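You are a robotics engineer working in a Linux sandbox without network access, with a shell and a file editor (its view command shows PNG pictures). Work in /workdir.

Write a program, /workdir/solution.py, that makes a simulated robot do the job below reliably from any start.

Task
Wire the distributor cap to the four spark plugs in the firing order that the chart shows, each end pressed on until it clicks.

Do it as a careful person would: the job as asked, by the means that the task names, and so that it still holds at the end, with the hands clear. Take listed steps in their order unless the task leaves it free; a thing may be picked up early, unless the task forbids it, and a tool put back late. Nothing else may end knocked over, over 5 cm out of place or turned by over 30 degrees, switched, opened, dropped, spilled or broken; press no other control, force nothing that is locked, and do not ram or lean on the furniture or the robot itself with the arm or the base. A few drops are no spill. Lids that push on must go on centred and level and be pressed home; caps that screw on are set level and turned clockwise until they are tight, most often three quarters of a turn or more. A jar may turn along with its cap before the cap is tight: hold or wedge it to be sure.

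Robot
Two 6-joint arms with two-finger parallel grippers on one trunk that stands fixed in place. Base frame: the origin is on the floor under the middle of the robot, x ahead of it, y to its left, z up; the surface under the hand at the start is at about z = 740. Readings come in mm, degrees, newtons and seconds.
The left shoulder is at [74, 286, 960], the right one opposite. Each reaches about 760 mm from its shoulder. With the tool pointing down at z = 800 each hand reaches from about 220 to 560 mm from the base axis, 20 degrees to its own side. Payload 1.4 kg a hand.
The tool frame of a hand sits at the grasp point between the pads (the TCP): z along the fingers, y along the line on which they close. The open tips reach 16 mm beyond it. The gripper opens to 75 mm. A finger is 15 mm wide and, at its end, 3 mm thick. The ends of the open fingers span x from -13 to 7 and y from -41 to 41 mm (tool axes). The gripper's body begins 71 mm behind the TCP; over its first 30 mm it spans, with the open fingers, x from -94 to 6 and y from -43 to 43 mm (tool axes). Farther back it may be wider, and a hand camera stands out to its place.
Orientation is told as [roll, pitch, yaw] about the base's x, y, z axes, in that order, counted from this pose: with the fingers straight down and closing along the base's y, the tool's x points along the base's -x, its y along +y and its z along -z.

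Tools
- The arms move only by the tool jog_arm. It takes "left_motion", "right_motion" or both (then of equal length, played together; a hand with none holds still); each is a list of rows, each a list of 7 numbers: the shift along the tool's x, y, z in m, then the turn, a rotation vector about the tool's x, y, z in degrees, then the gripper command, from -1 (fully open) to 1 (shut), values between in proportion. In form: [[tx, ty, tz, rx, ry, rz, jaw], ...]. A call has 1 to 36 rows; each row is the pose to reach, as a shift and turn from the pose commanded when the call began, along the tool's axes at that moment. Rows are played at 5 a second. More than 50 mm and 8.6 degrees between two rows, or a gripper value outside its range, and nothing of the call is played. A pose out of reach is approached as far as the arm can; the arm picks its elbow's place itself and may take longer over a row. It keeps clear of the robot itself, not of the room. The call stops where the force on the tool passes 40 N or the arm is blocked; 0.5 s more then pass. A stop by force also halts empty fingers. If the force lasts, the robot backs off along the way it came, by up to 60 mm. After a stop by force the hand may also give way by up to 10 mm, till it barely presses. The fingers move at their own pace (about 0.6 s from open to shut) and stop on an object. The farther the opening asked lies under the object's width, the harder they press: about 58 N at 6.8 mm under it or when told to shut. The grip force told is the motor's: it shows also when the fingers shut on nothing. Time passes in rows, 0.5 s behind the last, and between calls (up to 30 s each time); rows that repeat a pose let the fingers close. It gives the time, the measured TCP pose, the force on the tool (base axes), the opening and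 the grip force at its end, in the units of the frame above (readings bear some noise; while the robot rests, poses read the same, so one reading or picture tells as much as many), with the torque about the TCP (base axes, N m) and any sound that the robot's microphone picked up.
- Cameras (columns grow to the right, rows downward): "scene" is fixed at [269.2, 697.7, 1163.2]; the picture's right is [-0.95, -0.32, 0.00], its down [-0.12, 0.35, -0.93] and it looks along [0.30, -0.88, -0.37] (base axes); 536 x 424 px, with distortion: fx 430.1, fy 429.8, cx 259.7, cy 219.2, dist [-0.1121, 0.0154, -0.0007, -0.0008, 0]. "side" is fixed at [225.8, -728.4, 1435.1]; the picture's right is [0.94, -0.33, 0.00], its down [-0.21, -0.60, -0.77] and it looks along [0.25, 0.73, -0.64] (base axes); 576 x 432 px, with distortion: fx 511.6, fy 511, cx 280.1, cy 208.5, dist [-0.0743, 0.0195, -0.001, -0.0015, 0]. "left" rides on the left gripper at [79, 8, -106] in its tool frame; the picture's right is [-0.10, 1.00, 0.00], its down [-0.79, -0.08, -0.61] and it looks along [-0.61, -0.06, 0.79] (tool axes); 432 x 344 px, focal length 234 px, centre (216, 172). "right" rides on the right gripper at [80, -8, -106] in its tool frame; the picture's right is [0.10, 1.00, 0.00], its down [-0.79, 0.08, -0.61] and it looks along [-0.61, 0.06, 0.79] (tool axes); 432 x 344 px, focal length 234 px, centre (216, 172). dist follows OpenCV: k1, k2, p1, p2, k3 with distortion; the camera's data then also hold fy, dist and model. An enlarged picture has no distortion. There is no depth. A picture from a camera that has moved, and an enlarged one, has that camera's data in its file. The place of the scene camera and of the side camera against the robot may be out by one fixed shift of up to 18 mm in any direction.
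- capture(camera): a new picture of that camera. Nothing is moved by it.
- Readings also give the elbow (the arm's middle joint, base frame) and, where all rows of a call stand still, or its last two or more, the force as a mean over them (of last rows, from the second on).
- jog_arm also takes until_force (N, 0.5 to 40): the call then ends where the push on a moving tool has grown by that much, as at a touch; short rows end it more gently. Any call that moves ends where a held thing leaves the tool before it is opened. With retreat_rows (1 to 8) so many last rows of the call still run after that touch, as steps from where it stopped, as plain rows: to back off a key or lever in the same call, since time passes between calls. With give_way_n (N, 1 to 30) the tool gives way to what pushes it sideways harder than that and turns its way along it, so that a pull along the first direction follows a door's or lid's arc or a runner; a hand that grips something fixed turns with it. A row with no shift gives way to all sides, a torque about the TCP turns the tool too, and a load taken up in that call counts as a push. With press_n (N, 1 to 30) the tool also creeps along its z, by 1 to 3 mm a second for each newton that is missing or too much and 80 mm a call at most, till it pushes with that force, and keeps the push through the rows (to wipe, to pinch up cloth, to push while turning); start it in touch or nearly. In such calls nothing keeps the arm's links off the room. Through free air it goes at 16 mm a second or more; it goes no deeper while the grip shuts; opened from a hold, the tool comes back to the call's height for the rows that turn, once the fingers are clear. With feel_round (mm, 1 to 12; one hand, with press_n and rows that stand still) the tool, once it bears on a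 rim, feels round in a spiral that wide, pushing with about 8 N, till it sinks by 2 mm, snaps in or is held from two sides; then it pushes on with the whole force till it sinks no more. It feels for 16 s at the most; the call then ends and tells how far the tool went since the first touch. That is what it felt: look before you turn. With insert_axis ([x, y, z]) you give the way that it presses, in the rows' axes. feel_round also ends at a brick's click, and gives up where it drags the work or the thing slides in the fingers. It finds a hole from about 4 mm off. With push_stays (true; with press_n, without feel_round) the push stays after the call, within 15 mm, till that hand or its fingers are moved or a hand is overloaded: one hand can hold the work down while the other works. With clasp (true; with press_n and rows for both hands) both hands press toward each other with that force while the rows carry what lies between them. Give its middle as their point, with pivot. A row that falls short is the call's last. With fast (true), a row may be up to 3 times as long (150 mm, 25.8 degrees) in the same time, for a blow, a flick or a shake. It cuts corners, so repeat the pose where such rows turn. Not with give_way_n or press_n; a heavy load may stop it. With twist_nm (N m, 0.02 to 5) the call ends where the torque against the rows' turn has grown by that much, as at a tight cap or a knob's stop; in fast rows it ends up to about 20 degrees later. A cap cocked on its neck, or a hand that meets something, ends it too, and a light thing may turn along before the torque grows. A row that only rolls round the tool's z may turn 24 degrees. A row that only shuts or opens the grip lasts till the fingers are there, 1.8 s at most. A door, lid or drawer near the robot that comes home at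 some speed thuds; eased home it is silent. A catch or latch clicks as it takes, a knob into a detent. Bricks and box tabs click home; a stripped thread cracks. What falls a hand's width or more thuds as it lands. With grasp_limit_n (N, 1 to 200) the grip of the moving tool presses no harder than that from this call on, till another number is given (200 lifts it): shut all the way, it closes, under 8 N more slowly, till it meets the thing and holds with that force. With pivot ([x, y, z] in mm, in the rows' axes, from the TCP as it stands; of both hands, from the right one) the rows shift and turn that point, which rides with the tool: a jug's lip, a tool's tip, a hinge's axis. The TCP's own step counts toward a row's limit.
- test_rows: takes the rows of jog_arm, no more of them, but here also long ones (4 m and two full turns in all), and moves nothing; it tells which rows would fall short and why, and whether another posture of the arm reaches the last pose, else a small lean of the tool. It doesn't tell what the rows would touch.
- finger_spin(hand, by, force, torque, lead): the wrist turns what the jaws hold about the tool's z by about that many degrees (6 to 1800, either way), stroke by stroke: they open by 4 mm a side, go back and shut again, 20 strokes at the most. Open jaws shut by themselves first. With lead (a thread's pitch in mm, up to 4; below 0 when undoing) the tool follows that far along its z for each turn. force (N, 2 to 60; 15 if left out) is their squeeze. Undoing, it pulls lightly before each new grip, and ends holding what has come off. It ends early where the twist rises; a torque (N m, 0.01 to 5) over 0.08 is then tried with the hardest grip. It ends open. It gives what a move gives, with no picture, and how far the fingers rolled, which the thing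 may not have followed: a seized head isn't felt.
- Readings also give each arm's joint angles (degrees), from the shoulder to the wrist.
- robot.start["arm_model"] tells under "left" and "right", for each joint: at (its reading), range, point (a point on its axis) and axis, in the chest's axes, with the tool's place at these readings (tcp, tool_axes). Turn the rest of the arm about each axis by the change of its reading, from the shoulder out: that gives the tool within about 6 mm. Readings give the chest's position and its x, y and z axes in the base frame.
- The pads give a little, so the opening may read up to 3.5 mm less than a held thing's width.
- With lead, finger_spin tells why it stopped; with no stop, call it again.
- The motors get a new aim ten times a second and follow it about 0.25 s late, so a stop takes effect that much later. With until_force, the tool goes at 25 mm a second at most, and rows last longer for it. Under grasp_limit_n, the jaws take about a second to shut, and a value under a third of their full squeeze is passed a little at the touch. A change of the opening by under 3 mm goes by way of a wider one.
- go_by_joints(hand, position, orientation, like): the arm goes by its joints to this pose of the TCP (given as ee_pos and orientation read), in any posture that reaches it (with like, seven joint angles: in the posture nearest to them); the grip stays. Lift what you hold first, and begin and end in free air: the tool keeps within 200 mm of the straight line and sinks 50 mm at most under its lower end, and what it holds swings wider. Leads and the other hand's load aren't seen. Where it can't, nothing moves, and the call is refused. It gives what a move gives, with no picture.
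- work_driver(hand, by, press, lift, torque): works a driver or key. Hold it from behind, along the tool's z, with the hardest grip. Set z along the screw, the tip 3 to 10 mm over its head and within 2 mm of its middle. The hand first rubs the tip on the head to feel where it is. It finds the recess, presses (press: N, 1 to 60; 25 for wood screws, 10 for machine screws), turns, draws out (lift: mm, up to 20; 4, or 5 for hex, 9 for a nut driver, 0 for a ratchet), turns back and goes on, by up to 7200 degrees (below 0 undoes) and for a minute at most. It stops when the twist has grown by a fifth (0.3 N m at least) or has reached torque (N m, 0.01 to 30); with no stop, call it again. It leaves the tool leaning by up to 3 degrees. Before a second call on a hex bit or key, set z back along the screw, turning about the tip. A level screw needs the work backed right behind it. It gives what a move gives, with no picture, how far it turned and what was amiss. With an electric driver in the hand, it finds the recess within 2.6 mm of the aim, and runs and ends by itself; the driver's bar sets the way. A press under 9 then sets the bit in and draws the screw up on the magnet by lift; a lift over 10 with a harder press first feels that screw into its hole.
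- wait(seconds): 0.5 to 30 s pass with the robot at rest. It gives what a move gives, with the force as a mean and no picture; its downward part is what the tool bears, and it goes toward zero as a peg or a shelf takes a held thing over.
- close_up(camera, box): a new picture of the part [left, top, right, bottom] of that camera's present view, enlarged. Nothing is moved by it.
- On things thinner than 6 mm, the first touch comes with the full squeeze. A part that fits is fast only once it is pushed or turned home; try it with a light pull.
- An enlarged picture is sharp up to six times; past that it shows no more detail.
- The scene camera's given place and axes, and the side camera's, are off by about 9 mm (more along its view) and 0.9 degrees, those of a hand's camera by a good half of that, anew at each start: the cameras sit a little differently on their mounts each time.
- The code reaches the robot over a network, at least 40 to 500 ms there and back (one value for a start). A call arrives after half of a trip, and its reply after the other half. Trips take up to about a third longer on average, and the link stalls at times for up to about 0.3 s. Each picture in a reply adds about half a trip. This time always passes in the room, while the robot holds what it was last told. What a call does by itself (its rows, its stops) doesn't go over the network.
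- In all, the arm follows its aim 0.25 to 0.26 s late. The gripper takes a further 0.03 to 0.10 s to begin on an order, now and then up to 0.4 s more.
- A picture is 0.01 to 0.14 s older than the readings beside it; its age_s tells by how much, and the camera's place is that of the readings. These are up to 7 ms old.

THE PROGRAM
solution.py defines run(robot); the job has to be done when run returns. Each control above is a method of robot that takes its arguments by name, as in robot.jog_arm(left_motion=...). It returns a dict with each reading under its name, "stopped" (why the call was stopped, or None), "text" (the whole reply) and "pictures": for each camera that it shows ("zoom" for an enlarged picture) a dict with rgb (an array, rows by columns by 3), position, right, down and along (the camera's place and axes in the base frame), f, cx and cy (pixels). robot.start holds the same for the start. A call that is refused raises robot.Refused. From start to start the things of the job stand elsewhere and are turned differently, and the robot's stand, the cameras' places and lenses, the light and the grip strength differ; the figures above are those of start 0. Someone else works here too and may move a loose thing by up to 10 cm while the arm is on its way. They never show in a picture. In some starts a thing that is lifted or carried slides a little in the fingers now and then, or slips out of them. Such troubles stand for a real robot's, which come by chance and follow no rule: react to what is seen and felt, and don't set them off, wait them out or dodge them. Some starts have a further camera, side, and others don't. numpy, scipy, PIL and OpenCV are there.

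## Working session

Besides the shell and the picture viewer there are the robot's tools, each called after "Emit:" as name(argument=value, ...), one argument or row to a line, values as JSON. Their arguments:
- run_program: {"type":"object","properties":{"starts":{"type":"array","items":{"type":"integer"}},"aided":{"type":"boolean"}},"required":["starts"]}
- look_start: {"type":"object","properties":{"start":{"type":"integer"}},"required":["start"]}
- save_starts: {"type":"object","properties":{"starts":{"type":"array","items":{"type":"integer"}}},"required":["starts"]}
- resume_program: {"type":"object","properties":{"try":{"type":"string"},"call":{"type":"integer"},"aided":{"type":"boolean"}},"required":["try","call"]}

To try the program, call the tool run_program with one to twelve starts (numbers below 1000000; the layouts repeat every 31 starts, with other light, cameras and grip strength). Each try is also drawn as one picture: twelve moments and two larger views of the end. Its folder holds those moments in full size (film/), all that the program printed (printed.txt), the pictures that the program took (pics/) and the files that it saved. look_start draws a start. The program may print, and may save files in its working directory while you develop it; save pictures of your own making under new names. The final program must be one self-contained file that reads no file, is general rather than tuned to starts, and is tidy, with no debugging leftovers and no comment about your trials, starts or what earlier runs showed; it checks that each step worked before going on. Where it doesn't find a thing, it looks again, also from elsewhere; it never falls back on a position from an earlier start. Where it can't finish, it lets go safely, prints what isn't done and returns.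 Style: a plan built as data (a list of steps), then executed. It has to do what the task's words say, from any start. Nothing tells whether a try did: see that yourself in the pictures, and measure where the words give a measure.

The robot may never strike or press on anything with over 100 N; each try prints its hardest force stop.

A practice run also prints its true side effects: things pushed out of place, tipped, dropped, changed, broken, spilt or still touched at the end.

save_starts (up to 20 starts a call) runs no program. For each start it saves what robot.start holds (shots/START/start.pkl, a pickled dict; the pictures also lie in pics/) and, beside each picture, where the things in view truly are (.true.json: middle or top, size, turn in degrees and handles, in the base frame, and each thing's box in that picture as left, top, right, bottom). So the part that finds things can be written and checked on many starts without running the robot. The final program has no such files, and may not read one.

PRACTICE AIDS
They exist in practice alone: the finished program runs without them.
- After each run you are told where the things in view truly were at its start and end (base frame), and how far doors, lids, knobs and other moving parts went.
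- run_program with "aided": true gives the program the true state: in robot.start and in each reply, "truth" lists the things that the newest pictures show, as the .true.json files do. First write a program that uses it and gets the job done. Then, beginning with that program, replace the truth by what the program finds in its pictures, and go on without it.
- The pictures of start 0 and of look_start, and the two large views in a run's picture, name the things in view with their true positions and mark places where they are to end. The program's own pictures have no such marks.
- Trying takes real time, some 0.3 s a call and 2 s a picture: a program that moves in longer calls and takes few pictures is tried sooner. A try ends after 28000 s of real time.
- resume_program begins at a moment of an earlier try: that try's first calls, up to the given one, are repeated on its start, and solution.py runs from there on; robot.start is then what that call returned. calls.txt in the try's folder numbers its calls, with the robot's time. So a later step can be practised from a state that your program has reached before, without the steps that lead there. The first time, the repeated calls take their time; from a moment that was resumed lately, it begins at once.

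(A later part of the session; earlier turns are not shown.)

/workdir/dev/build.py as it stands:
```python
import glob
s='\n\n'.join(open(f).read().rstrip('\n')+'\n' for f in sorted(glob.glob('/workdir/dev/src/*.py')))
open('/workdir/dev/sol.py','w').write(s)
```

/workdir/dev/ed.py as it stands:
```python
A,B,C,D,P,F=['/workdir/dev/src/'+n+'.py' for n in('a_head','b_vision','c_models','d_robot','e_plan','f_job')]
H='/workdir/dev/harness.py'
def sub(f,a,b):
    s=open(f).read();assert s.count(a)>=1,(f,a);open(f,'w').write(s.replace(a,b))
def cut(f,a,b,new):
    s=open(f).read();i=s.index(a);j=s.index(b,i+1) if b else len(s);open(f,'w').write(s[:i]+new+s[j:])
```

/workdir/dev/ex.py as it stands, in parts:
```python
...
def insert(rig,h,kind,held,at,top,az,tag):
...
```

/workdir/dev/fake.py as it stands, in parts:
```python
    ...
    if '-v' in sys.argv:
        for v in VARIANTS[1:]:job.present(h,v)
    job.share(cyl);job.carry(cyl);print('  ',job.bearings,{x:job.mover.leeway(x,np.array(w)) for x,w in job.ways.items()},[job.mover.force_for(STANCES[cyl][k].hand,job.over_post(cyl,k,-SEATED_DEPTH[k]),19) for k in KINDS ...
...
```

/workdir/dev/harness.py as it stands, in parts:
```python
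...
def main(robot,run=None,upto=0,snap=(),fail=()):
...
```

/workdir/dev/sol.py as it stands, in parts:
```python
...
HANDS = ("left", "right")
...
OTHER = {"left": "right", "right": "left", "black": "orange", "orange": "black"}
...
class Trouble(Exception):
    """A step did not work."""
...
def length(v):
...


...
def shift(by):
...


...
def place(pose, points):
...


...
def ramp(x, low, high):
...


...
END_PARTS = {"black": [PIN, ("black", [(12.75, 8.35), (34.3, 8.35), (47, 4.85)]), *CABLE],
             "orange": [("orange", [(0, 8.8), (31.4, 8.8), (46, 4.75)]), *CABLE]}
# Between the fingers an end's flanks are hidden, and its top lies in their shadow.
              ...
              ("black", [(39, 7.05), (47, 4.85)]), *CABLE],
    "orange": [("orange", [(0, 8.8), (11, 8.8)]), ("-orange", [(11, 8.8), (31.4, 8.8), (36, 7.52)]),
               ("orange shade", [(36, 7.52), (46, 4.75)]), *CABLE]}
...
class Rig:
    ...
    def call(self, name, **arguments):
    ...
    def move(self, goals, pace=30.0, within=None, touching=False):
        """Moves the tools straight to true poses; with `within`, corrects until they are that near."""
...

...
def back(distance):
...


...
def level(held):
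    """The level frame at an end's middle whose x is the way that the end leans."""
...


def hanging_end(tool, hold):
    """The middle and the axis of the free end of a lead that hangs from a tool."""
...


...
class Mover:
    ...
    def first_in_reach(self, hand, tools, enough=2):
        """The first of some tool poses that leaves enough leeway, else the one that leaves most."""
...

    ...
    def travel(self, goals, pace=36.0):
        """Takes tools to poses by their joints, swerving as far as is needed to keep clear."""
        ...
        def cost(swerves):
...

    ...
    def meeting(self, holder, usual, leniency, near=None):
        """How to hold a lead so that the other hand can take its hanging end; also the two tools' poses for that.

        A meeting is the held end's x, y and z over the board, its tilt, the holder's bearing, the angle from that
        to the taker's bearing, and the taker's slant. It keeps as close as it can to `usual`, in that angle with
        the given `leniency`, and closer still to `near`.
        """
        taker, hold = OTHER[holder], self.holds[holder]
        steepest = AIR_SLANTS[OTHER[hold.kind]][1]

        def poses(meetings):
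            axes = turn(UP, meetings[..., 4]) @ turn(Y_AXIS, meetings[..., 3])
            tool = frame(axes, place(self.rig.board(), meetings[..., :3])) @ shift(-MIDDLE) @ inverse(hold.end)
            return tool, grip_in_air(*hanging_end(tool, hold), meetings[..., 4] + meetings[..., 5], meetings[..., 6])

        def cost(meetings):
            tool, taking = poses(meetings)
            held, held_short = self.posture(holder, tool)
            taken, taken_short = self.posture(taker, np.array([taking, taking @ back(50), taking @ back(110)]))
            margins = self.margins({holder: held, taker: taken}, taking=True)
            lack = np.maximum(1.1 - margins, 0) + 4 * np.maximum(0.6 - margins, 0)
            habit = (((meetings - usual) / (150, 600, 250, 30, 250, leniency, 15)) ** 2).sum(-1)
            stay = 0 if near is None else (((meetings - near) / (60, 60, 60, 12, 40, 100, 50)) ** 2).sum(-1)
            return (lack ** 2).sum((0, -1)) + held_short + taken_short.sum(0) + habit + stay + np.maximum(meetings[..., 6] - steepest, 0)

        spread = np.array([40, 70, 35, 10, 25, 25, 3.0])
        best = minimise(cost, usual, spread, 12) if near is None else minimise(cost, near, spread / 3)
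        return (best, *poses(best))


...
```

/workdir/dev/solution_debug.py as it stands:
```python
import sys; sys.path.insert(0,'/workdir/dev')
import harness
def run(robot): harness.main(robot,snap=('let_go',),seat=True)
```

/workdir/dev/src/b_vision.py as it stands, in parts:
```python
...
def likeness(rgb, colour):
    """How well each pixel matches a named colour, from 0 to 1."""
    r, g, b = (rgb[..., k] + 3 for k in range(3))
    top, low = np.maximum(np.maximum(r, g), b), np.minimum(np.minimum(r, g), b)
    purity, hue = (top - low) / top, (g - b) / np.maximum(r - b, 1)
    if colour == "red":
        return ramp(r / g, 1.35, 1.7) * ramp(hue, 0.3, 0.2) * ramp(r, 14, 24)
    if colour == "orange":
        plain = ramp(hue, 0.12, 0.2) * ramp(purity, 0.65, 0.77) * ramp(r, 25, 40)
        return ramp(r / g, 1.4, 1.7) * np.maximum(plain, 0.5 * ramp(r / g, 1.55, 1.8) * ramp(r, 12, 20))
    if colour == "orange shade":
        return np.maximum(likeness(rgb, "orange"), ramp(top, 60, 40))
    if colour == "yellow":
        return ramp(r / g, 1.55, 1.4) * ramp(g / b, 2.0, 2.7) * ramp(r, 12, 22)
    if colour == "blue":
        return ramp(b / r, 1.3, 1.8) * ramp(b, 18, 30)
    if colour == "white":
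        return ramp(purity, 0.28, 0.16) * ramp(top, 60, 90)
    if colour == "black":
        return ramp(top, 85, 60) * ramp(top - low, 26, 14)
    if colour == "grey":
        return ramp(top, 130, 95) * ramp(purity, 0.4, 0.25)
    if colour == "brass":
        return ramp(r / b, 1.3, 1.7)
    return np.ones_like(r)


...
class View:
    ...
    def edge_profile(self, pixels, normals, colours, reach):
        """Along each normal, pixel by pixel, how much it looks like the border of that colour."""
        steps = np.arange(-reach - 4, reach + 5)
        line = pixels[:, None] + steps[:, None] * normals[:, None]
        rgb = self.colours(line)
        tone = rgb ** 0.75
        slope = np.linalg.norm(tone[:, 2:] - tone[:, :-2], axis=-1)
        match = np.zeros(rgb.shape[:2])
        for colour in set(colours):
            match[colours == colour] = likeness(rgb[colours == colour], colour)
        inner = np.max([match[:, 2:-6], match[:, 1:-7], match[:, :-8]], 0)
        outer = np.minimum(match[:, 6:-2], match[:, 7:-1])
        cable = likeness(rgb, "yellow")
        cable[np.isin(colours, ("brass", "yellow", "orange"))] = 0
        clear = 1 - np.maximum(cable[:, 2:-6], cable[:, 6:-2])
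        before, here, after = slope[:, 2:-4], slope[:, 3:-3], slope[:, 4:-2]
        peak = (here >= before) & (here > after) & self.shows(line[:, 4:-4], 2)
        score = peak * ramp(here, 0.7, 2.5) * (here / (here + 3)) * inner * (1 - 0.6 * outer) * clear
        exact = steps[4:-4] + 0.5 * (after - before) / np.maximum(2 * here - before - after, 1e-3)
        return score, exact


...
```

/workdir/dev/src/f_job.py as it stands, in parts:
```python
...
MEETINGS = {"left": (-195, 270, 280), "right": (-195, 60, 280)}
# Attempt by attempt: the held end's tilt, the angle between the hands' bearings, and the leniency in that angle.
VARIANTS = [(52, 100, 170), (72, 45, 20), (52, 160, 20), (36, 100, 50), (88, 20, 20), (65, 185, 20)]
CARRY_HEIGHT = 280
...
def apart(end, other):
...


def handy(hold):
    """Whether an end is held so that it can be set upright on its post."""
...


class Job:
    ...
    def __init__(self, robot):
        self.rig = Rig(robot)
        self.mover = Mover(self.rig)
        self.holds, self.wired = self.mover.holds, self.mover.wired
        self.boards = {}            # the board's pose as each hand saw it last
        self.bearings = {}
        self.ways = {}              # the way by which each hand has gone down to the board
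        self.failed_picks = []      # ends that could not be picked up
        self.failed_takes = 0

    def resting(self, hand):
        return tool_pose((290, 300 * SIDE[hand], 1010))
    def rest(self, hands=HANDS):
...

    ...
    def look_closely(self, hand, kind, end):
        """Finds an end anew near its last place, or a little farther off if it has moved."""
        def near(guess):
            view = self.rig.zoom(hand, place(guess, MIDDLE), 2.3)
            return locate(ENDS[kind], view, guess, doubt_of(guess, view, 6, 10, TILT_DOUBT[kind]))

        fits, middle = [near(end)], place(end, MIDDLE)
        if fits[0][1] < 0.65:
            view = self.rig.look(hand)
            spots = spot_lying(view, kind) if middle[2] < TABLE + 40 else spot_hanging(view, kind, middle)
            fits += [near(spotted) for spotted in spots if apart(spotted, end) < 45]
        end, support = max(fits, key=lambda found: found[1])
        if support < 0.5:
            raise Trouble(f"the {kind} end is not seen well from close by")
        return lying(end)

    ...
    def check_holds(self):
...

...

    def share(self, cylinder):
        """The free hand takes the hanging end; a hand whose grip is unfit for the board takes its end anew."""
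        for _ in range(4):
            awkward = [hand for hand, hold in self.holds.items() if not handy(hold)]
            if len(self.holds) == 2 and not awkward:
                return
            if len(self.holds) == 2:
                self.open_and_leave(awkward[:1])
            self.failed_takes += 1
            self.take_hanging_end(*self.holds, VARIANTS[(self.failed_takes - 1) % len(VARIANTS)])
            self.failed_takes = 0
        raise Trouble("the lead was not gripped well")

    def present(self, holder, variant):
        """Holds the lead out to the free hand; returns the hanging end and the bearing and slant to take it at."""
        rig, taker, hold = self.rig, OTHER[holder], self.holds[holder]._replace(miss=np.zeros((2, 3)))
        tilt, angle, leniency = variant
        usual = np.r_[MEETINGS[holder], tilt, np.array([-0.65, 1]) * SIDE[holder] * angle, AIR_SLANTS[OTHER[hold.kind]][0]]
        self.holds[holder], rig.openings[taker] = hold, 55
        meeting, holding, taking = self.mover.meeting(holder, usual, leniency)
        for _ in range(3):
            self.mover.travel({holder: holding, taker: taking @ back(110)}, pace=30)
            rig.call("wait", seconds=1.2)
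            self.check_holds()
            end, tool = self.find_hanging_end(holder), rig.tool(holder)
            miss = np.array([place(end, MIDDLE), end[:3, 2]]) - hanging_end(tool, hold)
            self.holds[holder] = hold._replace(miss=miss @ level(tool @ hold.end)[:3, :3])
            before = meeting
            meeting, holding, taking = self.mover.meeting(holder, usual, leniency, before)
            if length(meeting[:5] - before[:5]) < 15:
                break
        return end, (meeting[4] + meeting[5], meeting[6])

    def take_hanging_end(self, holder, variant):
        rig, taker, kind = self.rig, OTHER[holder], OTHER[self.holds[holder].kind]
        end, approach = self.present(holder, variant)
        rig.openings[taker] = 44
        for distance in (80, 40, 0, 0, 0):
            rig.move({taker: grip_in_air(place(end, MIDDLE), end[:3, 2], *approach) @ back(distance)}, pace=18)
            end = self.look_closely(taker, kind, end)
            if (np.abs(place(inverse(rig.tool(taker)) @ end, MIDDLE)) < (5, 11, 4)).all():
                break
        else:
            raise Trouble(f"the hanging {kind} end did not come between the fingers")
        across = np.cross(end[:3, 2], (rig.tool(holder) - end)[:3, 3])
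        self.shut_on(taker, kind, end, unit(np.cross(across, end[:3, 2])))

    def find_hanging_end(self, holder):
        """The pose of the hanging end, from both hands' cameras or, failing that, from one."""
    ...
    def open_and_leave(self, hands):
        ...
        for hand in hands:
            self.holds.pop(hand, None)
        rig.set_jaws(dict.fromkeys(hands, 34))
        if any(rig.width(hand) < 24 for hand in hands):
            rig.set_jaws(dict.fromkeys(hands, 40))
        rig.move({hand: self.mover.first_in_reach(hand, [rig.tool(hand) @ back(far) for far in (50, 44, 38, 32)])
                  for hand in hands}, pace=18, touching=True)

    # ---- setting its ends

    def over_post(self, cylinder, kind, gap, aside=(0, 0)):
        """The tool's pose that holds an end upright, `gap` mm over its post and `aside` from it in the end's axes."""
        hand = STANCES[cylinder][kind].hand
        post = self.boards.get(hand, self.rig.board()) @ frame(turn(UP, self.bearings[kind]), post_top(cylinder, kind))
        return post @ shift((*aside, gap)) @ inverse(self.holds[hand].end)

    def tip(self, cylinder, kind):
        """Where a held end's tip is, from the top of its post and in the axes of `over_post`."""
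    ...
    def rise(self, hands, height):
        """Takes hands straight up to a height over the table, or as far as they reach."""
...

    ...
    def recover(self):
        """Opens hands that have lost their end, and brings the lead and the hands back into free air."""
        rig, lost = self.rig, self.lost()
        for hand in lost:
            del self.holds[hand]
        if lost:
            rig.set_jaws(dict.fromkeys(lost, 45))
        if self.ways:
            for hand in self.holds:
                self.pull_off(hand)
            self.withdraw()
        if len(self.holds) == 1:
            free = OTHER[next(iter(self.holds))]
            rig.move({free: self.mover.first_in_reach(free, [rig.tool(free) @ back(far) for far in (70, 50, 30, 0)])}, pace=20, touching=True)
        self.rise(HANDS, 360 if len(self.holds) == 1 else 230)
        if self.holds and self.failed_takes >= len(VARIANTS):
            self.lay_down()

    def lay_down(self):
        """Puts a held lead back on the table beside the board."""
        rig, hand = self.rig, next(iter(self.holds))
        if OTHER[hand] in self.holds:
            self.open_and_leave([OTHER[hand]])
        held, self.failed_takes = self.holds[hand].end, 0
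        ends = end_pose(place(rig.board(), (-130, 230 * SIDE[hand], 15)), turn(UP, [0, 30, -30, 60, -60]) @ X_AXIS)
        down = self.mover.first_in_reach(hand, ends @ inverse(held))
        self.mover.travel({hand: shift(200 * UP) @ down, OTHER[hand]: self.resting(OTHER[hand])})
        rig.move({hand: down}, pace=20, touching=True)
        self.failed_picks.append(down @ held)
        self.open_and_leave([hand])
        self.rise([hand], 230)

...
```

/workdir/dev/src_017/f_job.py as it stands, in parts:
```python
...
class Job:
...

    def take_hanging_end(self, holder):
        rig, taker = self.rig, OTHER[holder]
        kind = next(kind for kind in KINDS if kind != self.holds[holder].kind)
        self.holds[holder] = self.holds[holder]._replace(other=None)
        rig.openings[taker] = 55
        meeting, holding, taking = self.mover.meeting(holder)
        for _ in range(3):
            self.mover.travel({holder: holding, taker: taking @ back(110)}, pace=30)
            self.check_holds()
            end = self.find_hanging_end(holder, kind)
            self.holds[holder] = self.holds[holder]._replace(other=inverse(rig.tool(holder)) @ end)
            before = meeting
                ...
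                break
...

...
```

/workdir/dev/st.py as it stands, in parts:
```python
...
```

View /workdir/view/a.png

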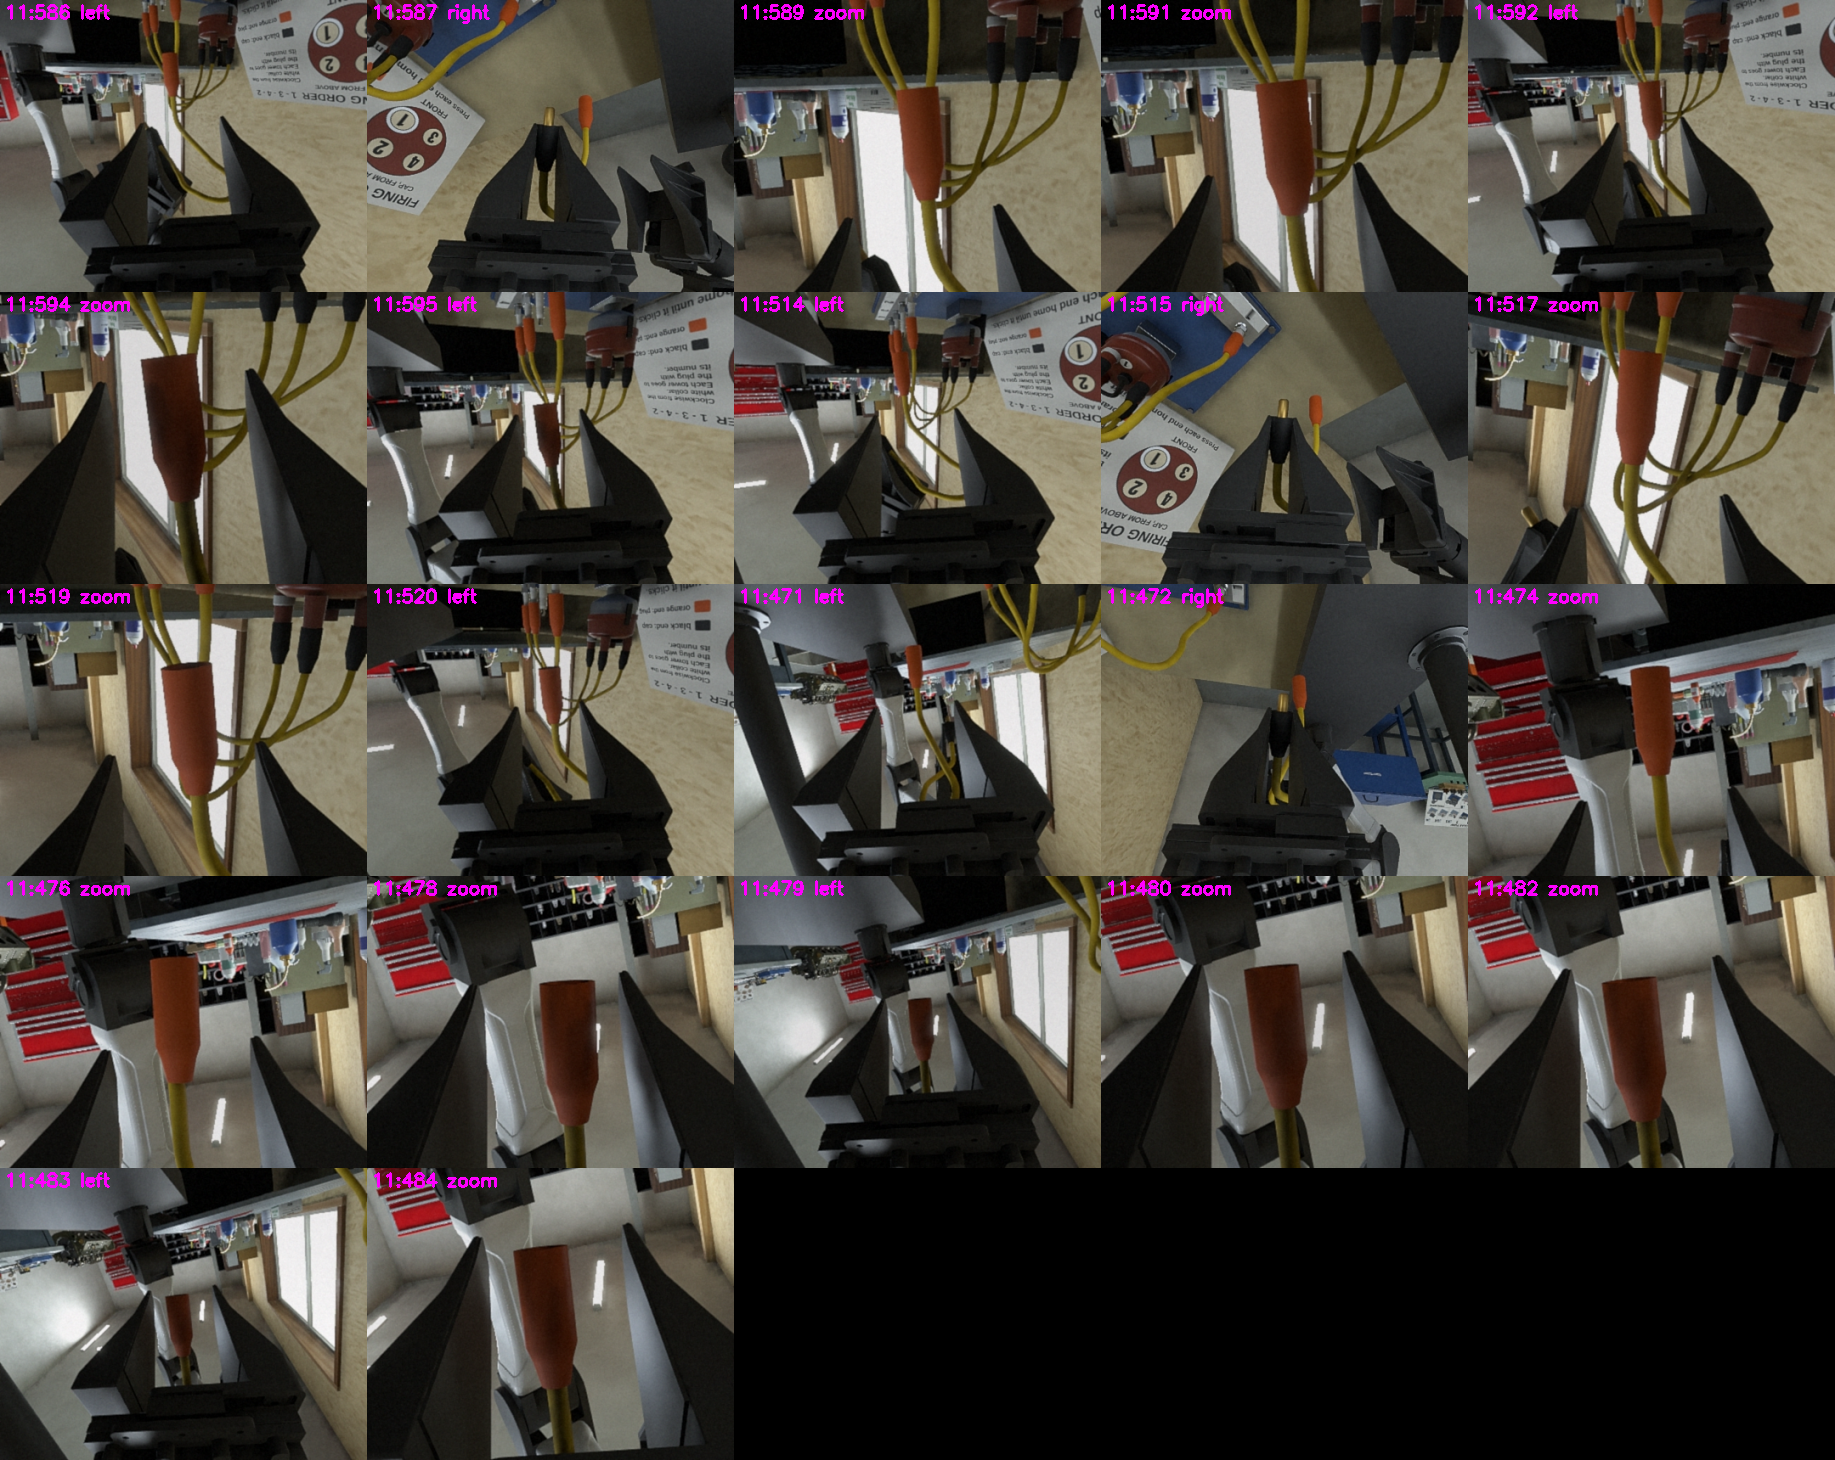

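```bash
cd /workdir; export OMP_NUM_THREADS=1; cp -r dev/src dev/src_021; cat > /tmp/e1.py <<'EOF'
import sys;sys.path.insert(0,'/workdir/dev')
from ed import *
cut(B,'    if colour == "orange":','    if colour == "yellow":','''    if colour == "orange":
        return ramp(r / g, 1.4, 1.7) * ramp(hue, 0.12, 0.2) * ramp(purity, 0.65, 0.77) * ramp(r, 25, 40)
    if colour == "orange dimmed":
        return np.maximum(likeness(rgb, "orange"), 0.5 * ramp(r / g, 1.55, 1.8) * ramp(r, 12, 20))
    if colour == "orange shaded":
        return np.maximum(likeness(rgb, "orange dimmed"), ramp(top, 60, 40))
''')
sub(B,'("brass", "yellow", "orange"))','("brass", "yellow", "orange dimmed"))')
sub(C,'"orange": [("orange", [(0, 8.8), (31.4','"orange": [("orange dimmed", [(0, 8.8), (31.4')
sub(C,'[("orange", [(0, 8.8), (11, 8.8)])','[("orange dimmed", [(0, 8.8), (11, 8.8)])')
sub(C,'"orange shade"','"orange shaded"')
sub(F,'fits += [near(spotted) for spotted in spots if apart(spotted, end) < 45]',
 'fits += [near(shift(place(spotted, MIDDLE) - middle) @ end) for spotted in spots if apart(spotted, end) < 45]')
sub(F,'< (5, 11, 4)).all()','< (6, 11, 5)).all()')
sub(F,'rig.openings[taker] = 44','rig.openings[taker] = 46')
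# meetings
sub(P,'''"""How to hold a lead so that the other hand can take its hanging end; also the two tools' poses for that.
''','''"""How to hold a lead so that the other hand can take its hanging end, the two tools' poses for that and its cost.
''')
sub(P,'return (best, *poses(best))','return (best, *poses(best), cost(best[None])[0])')
sub(F,'VARIANTS = [(52, 100, 170), (72, 45, 20), (52, 160, 20), (36, 100, 50), (88, 20, 20), (65, 185, 20)]',
      'VARIANTS = [(52, 100, 170), (52, 160, 20), (68, 55, 20), (36, 100, 50), (70, 120, 50)]')
sub(F,'        self.failed_takes = 0\n\n    def resting','        self.variants = iter(VARIANTS)\n\n    def resting')
cut(F,'    def share(self','    def take_hanging_end','''    def share(self, cylinder):
        """The free hand takes the hanging end; a hand whose grip is unfit for the board takes its end anew."""
        for _ in range(4):
            awkward = [hand for hand, hold in self.holds.items() if not handy(hold)]
            if len(self.holds) == 2 and not awkward:
                return
            if len(self.holds) == 2:
                self.open_and_leave(awkward[:1])
                self.retire(awkward[0])
            self.take_hanging_end(*self.holds)
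            self.variants = iter(VARIANTS)
        raise Trouble("the lead was not gripped well")

    def next_meeting(self, holder):
        """The next untried way of holding the lead out that there is room for; without one, the lead is laid down."""
        slant = AIR_SLANTS[OTHER[self.holds[holder].kind]][0]
        for tilt, angle, leniency in self.variants:
            usual = np.r_[MEETINGS[holder], tilt, np.array([-0.65, 1]) * SIDE[holder] * angle, slant]
            arrange = partial(self.mover.meeting, holder, usual, leniency)
            *arranged, cost = arrange()
            if cost < 2.5:
                return arrange, arranged
        self.lay_down()
        raise Trouble("the hanging end could not be taken, so the lead was laid down")

    def present(self, holder):
        """Holds the lead out to the free hand; returns the hanging end and the bearing and slant to take it at."""
        rig, taker, hold = self.rig, OTHER[holder], self.holds[holder]._replace(miss=np.zeros((2, 3)))
        self.holds[holder], rig.openings[taker] = hold, 55
        arrange, (meeting, holding, taking) = self.next_meeting(holder)
        self.mover.travel({holder: holding}, pace=30)
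        for _ in range(3):
            self.mover.travel({holder: holding, taker: taking @ back(110)}, pace=30)
            rig.call("wait", seconds=1.2)
            self.check_holds()
            end, tool = self.find_hanging_end(holder), rig.tool(holder)
            miss = np.array([place(end, MIDDLE), end[:3, 2]]) - hanging_end(tool, hold)
            self.holds[holder] = hold._replace(miss=miss @ level(tool @ hold.end)[:3, :3])
            before, (meeting, holding, taking, cost) = meeting, arrange(meeting)
            if length(meeting[:5] - before[:5]) < 15:
                break
        if cost > 5:
            raise Trouble("there is no room to take the hanging end")
        return end, (meeting[4] + meeting[5], meeting[6])

''')
sub(F,'def take_hanging_end(self, holder, variant):','def take_hanging_end(self, holder):')
sub(F,'self.present(holder, variant)','self.present(holder)')
sub(F,'''    # ---- setting its ends
''','''    def retire(self, hand):
        """Draws an empty hand back from the lead that the other holds, and takes it to its resting place."""
        backs = [self.rig.tool(hand) @ back(far) for far in (70, 50, 30, 0)]
        self.rig.move({hand: self.mover.first_in_reach(hand, backs)}, pace=20, touching=True)
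        self.rest([hand])

    # ---- setting its ends
''')
cut(F,'        if len(self.holds) == 1:\n            free = OTHER','    def lay_down','''        self.rise(self.holds or HANDS, 330 if self.holds else 230)
        if len(self.holds) == 1:
            self.retire(OTHER[next(iter(self.holds))])

''')
sub(F,'held, self.failed_takes = self.holds[hand].end, 0','held, self.variants = self.holds[hand].end, iter(VARIANTS)')
EOF
python3 /tmp/e1.py; grep -n "def recover" -A22 dev/src/f_job.py; python3 dev/st.py '020_*' 'share' 'minimise \[.* .* .* .* .* .* .*\] cost' | grep -A1 "== share" | grep -o -- "-> [0-9.]*" | sort -k2 -n | awk '{printf "%s ", $2}'
```

```text
443:    def recover(self):
444-        """Opens hands that have lost their end, and brings the lead and the hands back into free air."""
445-        rig, lost = self.rig, self.lost()
446-        for hand in lost:
447-            del self.holds[hand]
448-        if lost:
449-            rig.set_jaws(dict.fromkeys(lost, 45))
450-        if self.ways:
451-            for hand in self.holds:
452-                self.pull_off(hand)
453-            self.withdraw()
454-        self.rise(self.holds or HANDS, 330 if self.holds else 230)
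455-        if len(self.holds) == 1:
456-            self.retire(OTHER[next(iter(self.holds))])
457-
458-    def lay_down(self):
459-        """Puts a held lead back on the table beside the board."""
460-        rig, hand = self.rig, next(iter(self.holds))
461-        if OTHER[hand] in self.holds:
462-            self.open_and_leave([OTHER[hand]])
463-        held, self.variants = self.holds[hand].end, iter(VARIANTS)
464-        ends = end_pose(place(rig.board(), (-130, 230 * SIDE[hand], 15)), turn(UP, [0, 30, -30, 60, -60]) @ X_AXIS)
465-        down = self.mover.first_in_reach(hand, ends @ inverse(held))
0.04 0.04 0.04 0.04 0.05 0.05 0.05 0.06 0.06 0.06 0.06 0.06 0.06 0.06 0.06 0.07 0.07 0.07 0.07 0.07 0.07 0.07 0.07 0.07 0.07 0.07 0.07 0.08 0.08 0.08 0.08 0.09 0.09 0.09 0.09 0.09 0.09 0.1 0.11 0.11 0.11 0.12 0.12 0.13 0.13 0.14 0.15 0.16 0.18 0.18 0.18 0.19 0.22 0.25 0.26 0.27 0.3 0.32 0.33 0.49 
```

```bash
cd /workdir; export OMP_NUM_THREADS=1; cat > /tmp/e2.py <<'EOF'
import sys;sys.path.insert(0,'/workdir/dev')
from ed import *
cut(F,'        self.rise(self.holds or HANDS','    def lay_down','''        if len(self.holds) == 1:
            self.retire(OTHER[next(iter(self.holds))])
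        self.rise(self.holds or HANDS, 330 if self.holds else 230)

''')
sub('/workdir/dev/fake.py',"        for v in VARIANTS[1:]:job.present(h,v)","        for v in VARIANTS[1:]:job.variants=iter([v,VARIANTS[0]]);job.present(h);job.retire(OTHER[h])\n        job.variants=iter(VARIANTS)")
EOF
python3 /tmp/e2.py; python3 dev/build.py; time python3 dev/fake.py 2>&1 | grep -v grip | cut -c1-130 | tail -60
```

```text
[] right black 554 -61
  min [-196.  -42.  255.   52.   88. -129.   69.] 0.25 0.5
  min [-196.  -42.  255.   52.   88. -129.   69.] 0.25 0.4
   {'black': np.int64(68), 'orange': np.int64(-26)} {'right': array([41.7, 41.7, 41.7]), 'left': array([56.2, 38.3, 38.3])} [(arra
[] right black 440 -60
  min [-192.  -60.  283.   52.   67. -129.   69.] 0.28 0.5
  min [-192.  -61.  283.   52.   67. -128.   69.] 0.28 0.4
   {'black': np.int64(68), 'orange': np.int64(-70)} {'right': array([45.3, 45.3, 45.3]), 'left': array([43.5, 22.2, 22.2])} [(arra
[] right black 495 -180
  min [-195.   24.  271.   52.   82. -132.   69.] 0.2 0.5
  min [-195.   24.  271.   52.   82. -132.   69.] 0.2 0.4
   {'black': np.int64(68), 'orange': np.int64(-38)} {'right': array([31.2, 31.2, 31.2]), 'left': array([66.8, 50. , 50. ])} [(arra
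[1] right orange 554 -61
  min [-222.  -14.  291.   48.   45.  -78.   73.] 0.14 0.5
  min [-220.  -14.  291.   49.   45.  -78.   73.] 0.13 0.4
   {'black': np.int64(-72), 'orange': np.int64(20)} {'left': array([39. , 39. , 43.5]), 'right': array([50.7, 28. , 35.2])} [(arra
[1] right orange 440 -60
  min [-194.   88.  295.   43.   24.  -81.   73.] 0.27 0.6
  min [-193.   88.  294.   44.   24.  -79.   73.] 0.26 0.4
   {'black': np.int64(-72), 'orange': np.int64(74)} {'left': array([44.8, 44.8, 50.6]), 'right': array([44.8, 18.2, 24.9])} [(arra
[1] right orange 495 -180
  min [-193.   79.  292.   50.   35.  -78.   73.] 0.08 0.6
  min [-192.   79.  293.   50.   36.  -79.   73.] 0.08 0.4
   {'black': np.int64(-72), 'orange': np.int64(52)} {'left': array([53.6, 54. , 58.3]), 'right': array([40.3, 18.8, 24.1])} [(arra
[1, 3] left black 554 -61
  min [-193.  266.  276.   52.  -52.   80.   68.] 0.1 0.6
  min [-193.  266.  276.   52.  -52.   80.   68.] 0.1 0.4
   {'black': np.int64(-68), 'orange': np.int64(20)} {'left': array([11.9, 40.1, 40.1]), 'right': array([39. , 16.1, 23.4])} [(arra
[1, 3] left black 440 -60
  min [-190.  345.  279.   50.  -27.   78.   68.] 0.15 0.6
  min [-191.  344.  279.   50.  -26.   79.   68.] 0.15 0.4
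   {'black': np.int64(-86), 'orange': np.int64(72)} {'left': array([39.5, 39.5, 39.5]), 'right': array([30.7, 13. , 18.6])} [(arra
[1, 3] left black 495 -180
  min [-191.  295.  281.   52.  -40.   80.   68.] 0.12 0.6
  min [-191.  295.  281.   52.  -40.   80.   68.] 0.12 0.4
   {'black': np.int64(-62), 'orange': np.int64(44)} {'left': array([11.5, 39.1, 39.1]), 'right': array([30.6, 14.5, 18.1])} [(arra
[1, 3, 4] right black 554 -61
  min [-254.   88.  276.   47.   74. -134.   68.] 0.52 0.6
  min [-247.   87.  274.   47.   74. -134.   69.] 0.48 0.5
   {'black': np.int64(76), 'orange': np.int64(-22)} {'right': array([12.8, 33.3, 34.7]), 'left': array([54.6, 43.2, 49.1])} [(arra
[1, 3, 4] right black 440 -60
  min [-201.  131.  262.   49.   50. -129.   69.] 0.42 0.6
  min [-201.  133.  260.   49.   50. -129.   69.] 0.42 0.5
   {'black': np.int64(86), 'orange': np.int64(-48)} {'right': array([29. , 29. , 30.3]), 'left': array([38.7,  2.1, 27.6])} [(arra
[1, 3, 4] right black 495 -180
  min [-196.  107.  275.   52.   71. -129.   69.] 0.27 0.6
  min [-196.  107.  275.   52.   71. -130.   69.] 0.27 0.5
   {'black': np.int64(76), 'orange': np.int64(-36)} {'right': array([15. , 26.9, 27.6]), 'left': array([56.5, 29. , 60.6])} [(arra
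[1, 3, 4] left orange 554 -61
  min [-196.  305.  258.   52.  -81.  127.   75.] 0.08 0.6
  min [-196.  305.  258.   52.  -81.  127.   75.] 0.08 0.5
   {'black': np.int64(84), 'orange': np.int64(-22)} {'right': array([16.8, 16.8, 18.2]), 'left': array([57.7, 49.4, 55.5])} [(arra
[1, 3, 4] left orange 440 -60
  min [-189.  389.  252.   50.  -55.  117.   77.] 0.2 0.6
  min [-190.  391.  253.   50.  -56.  119.   77.] 0.18 0.5
   {'black': np.int64(86), 'orange': np.int64(-48)} {'right': array([14.5, 14.5, 16.5]), 'left': array([40.9, 17.1, 33.8])} [(arra
[1, 3, 4] left orange 495 -180
  min [-200.  327.  274.   52.  -72.  125.   75.] 0.07 0.6
  min [-199.  326.  275.   52.  -72.  126.   75.] 0.07 0.4
   {'black': np.int64(78), 'orange': np.int64(-22)} {'right': array([13.3, 13.3, 14. ]), 'left': array([45.3, 30.5, 50.3])} [(arra
real	1m1.935s
user	0m59.734s
sys	0m2.021s
```

```bash
cd /workdir; cat > solution.py <<'EOF'
import sys; sys.path.insert(0,'/workdir/dev')
import harness
def run(robot): harness.main(robot,snap=('let_go',))
EOF
cp solution.py dev/solution_debug.py
```

```text
(no output)
```

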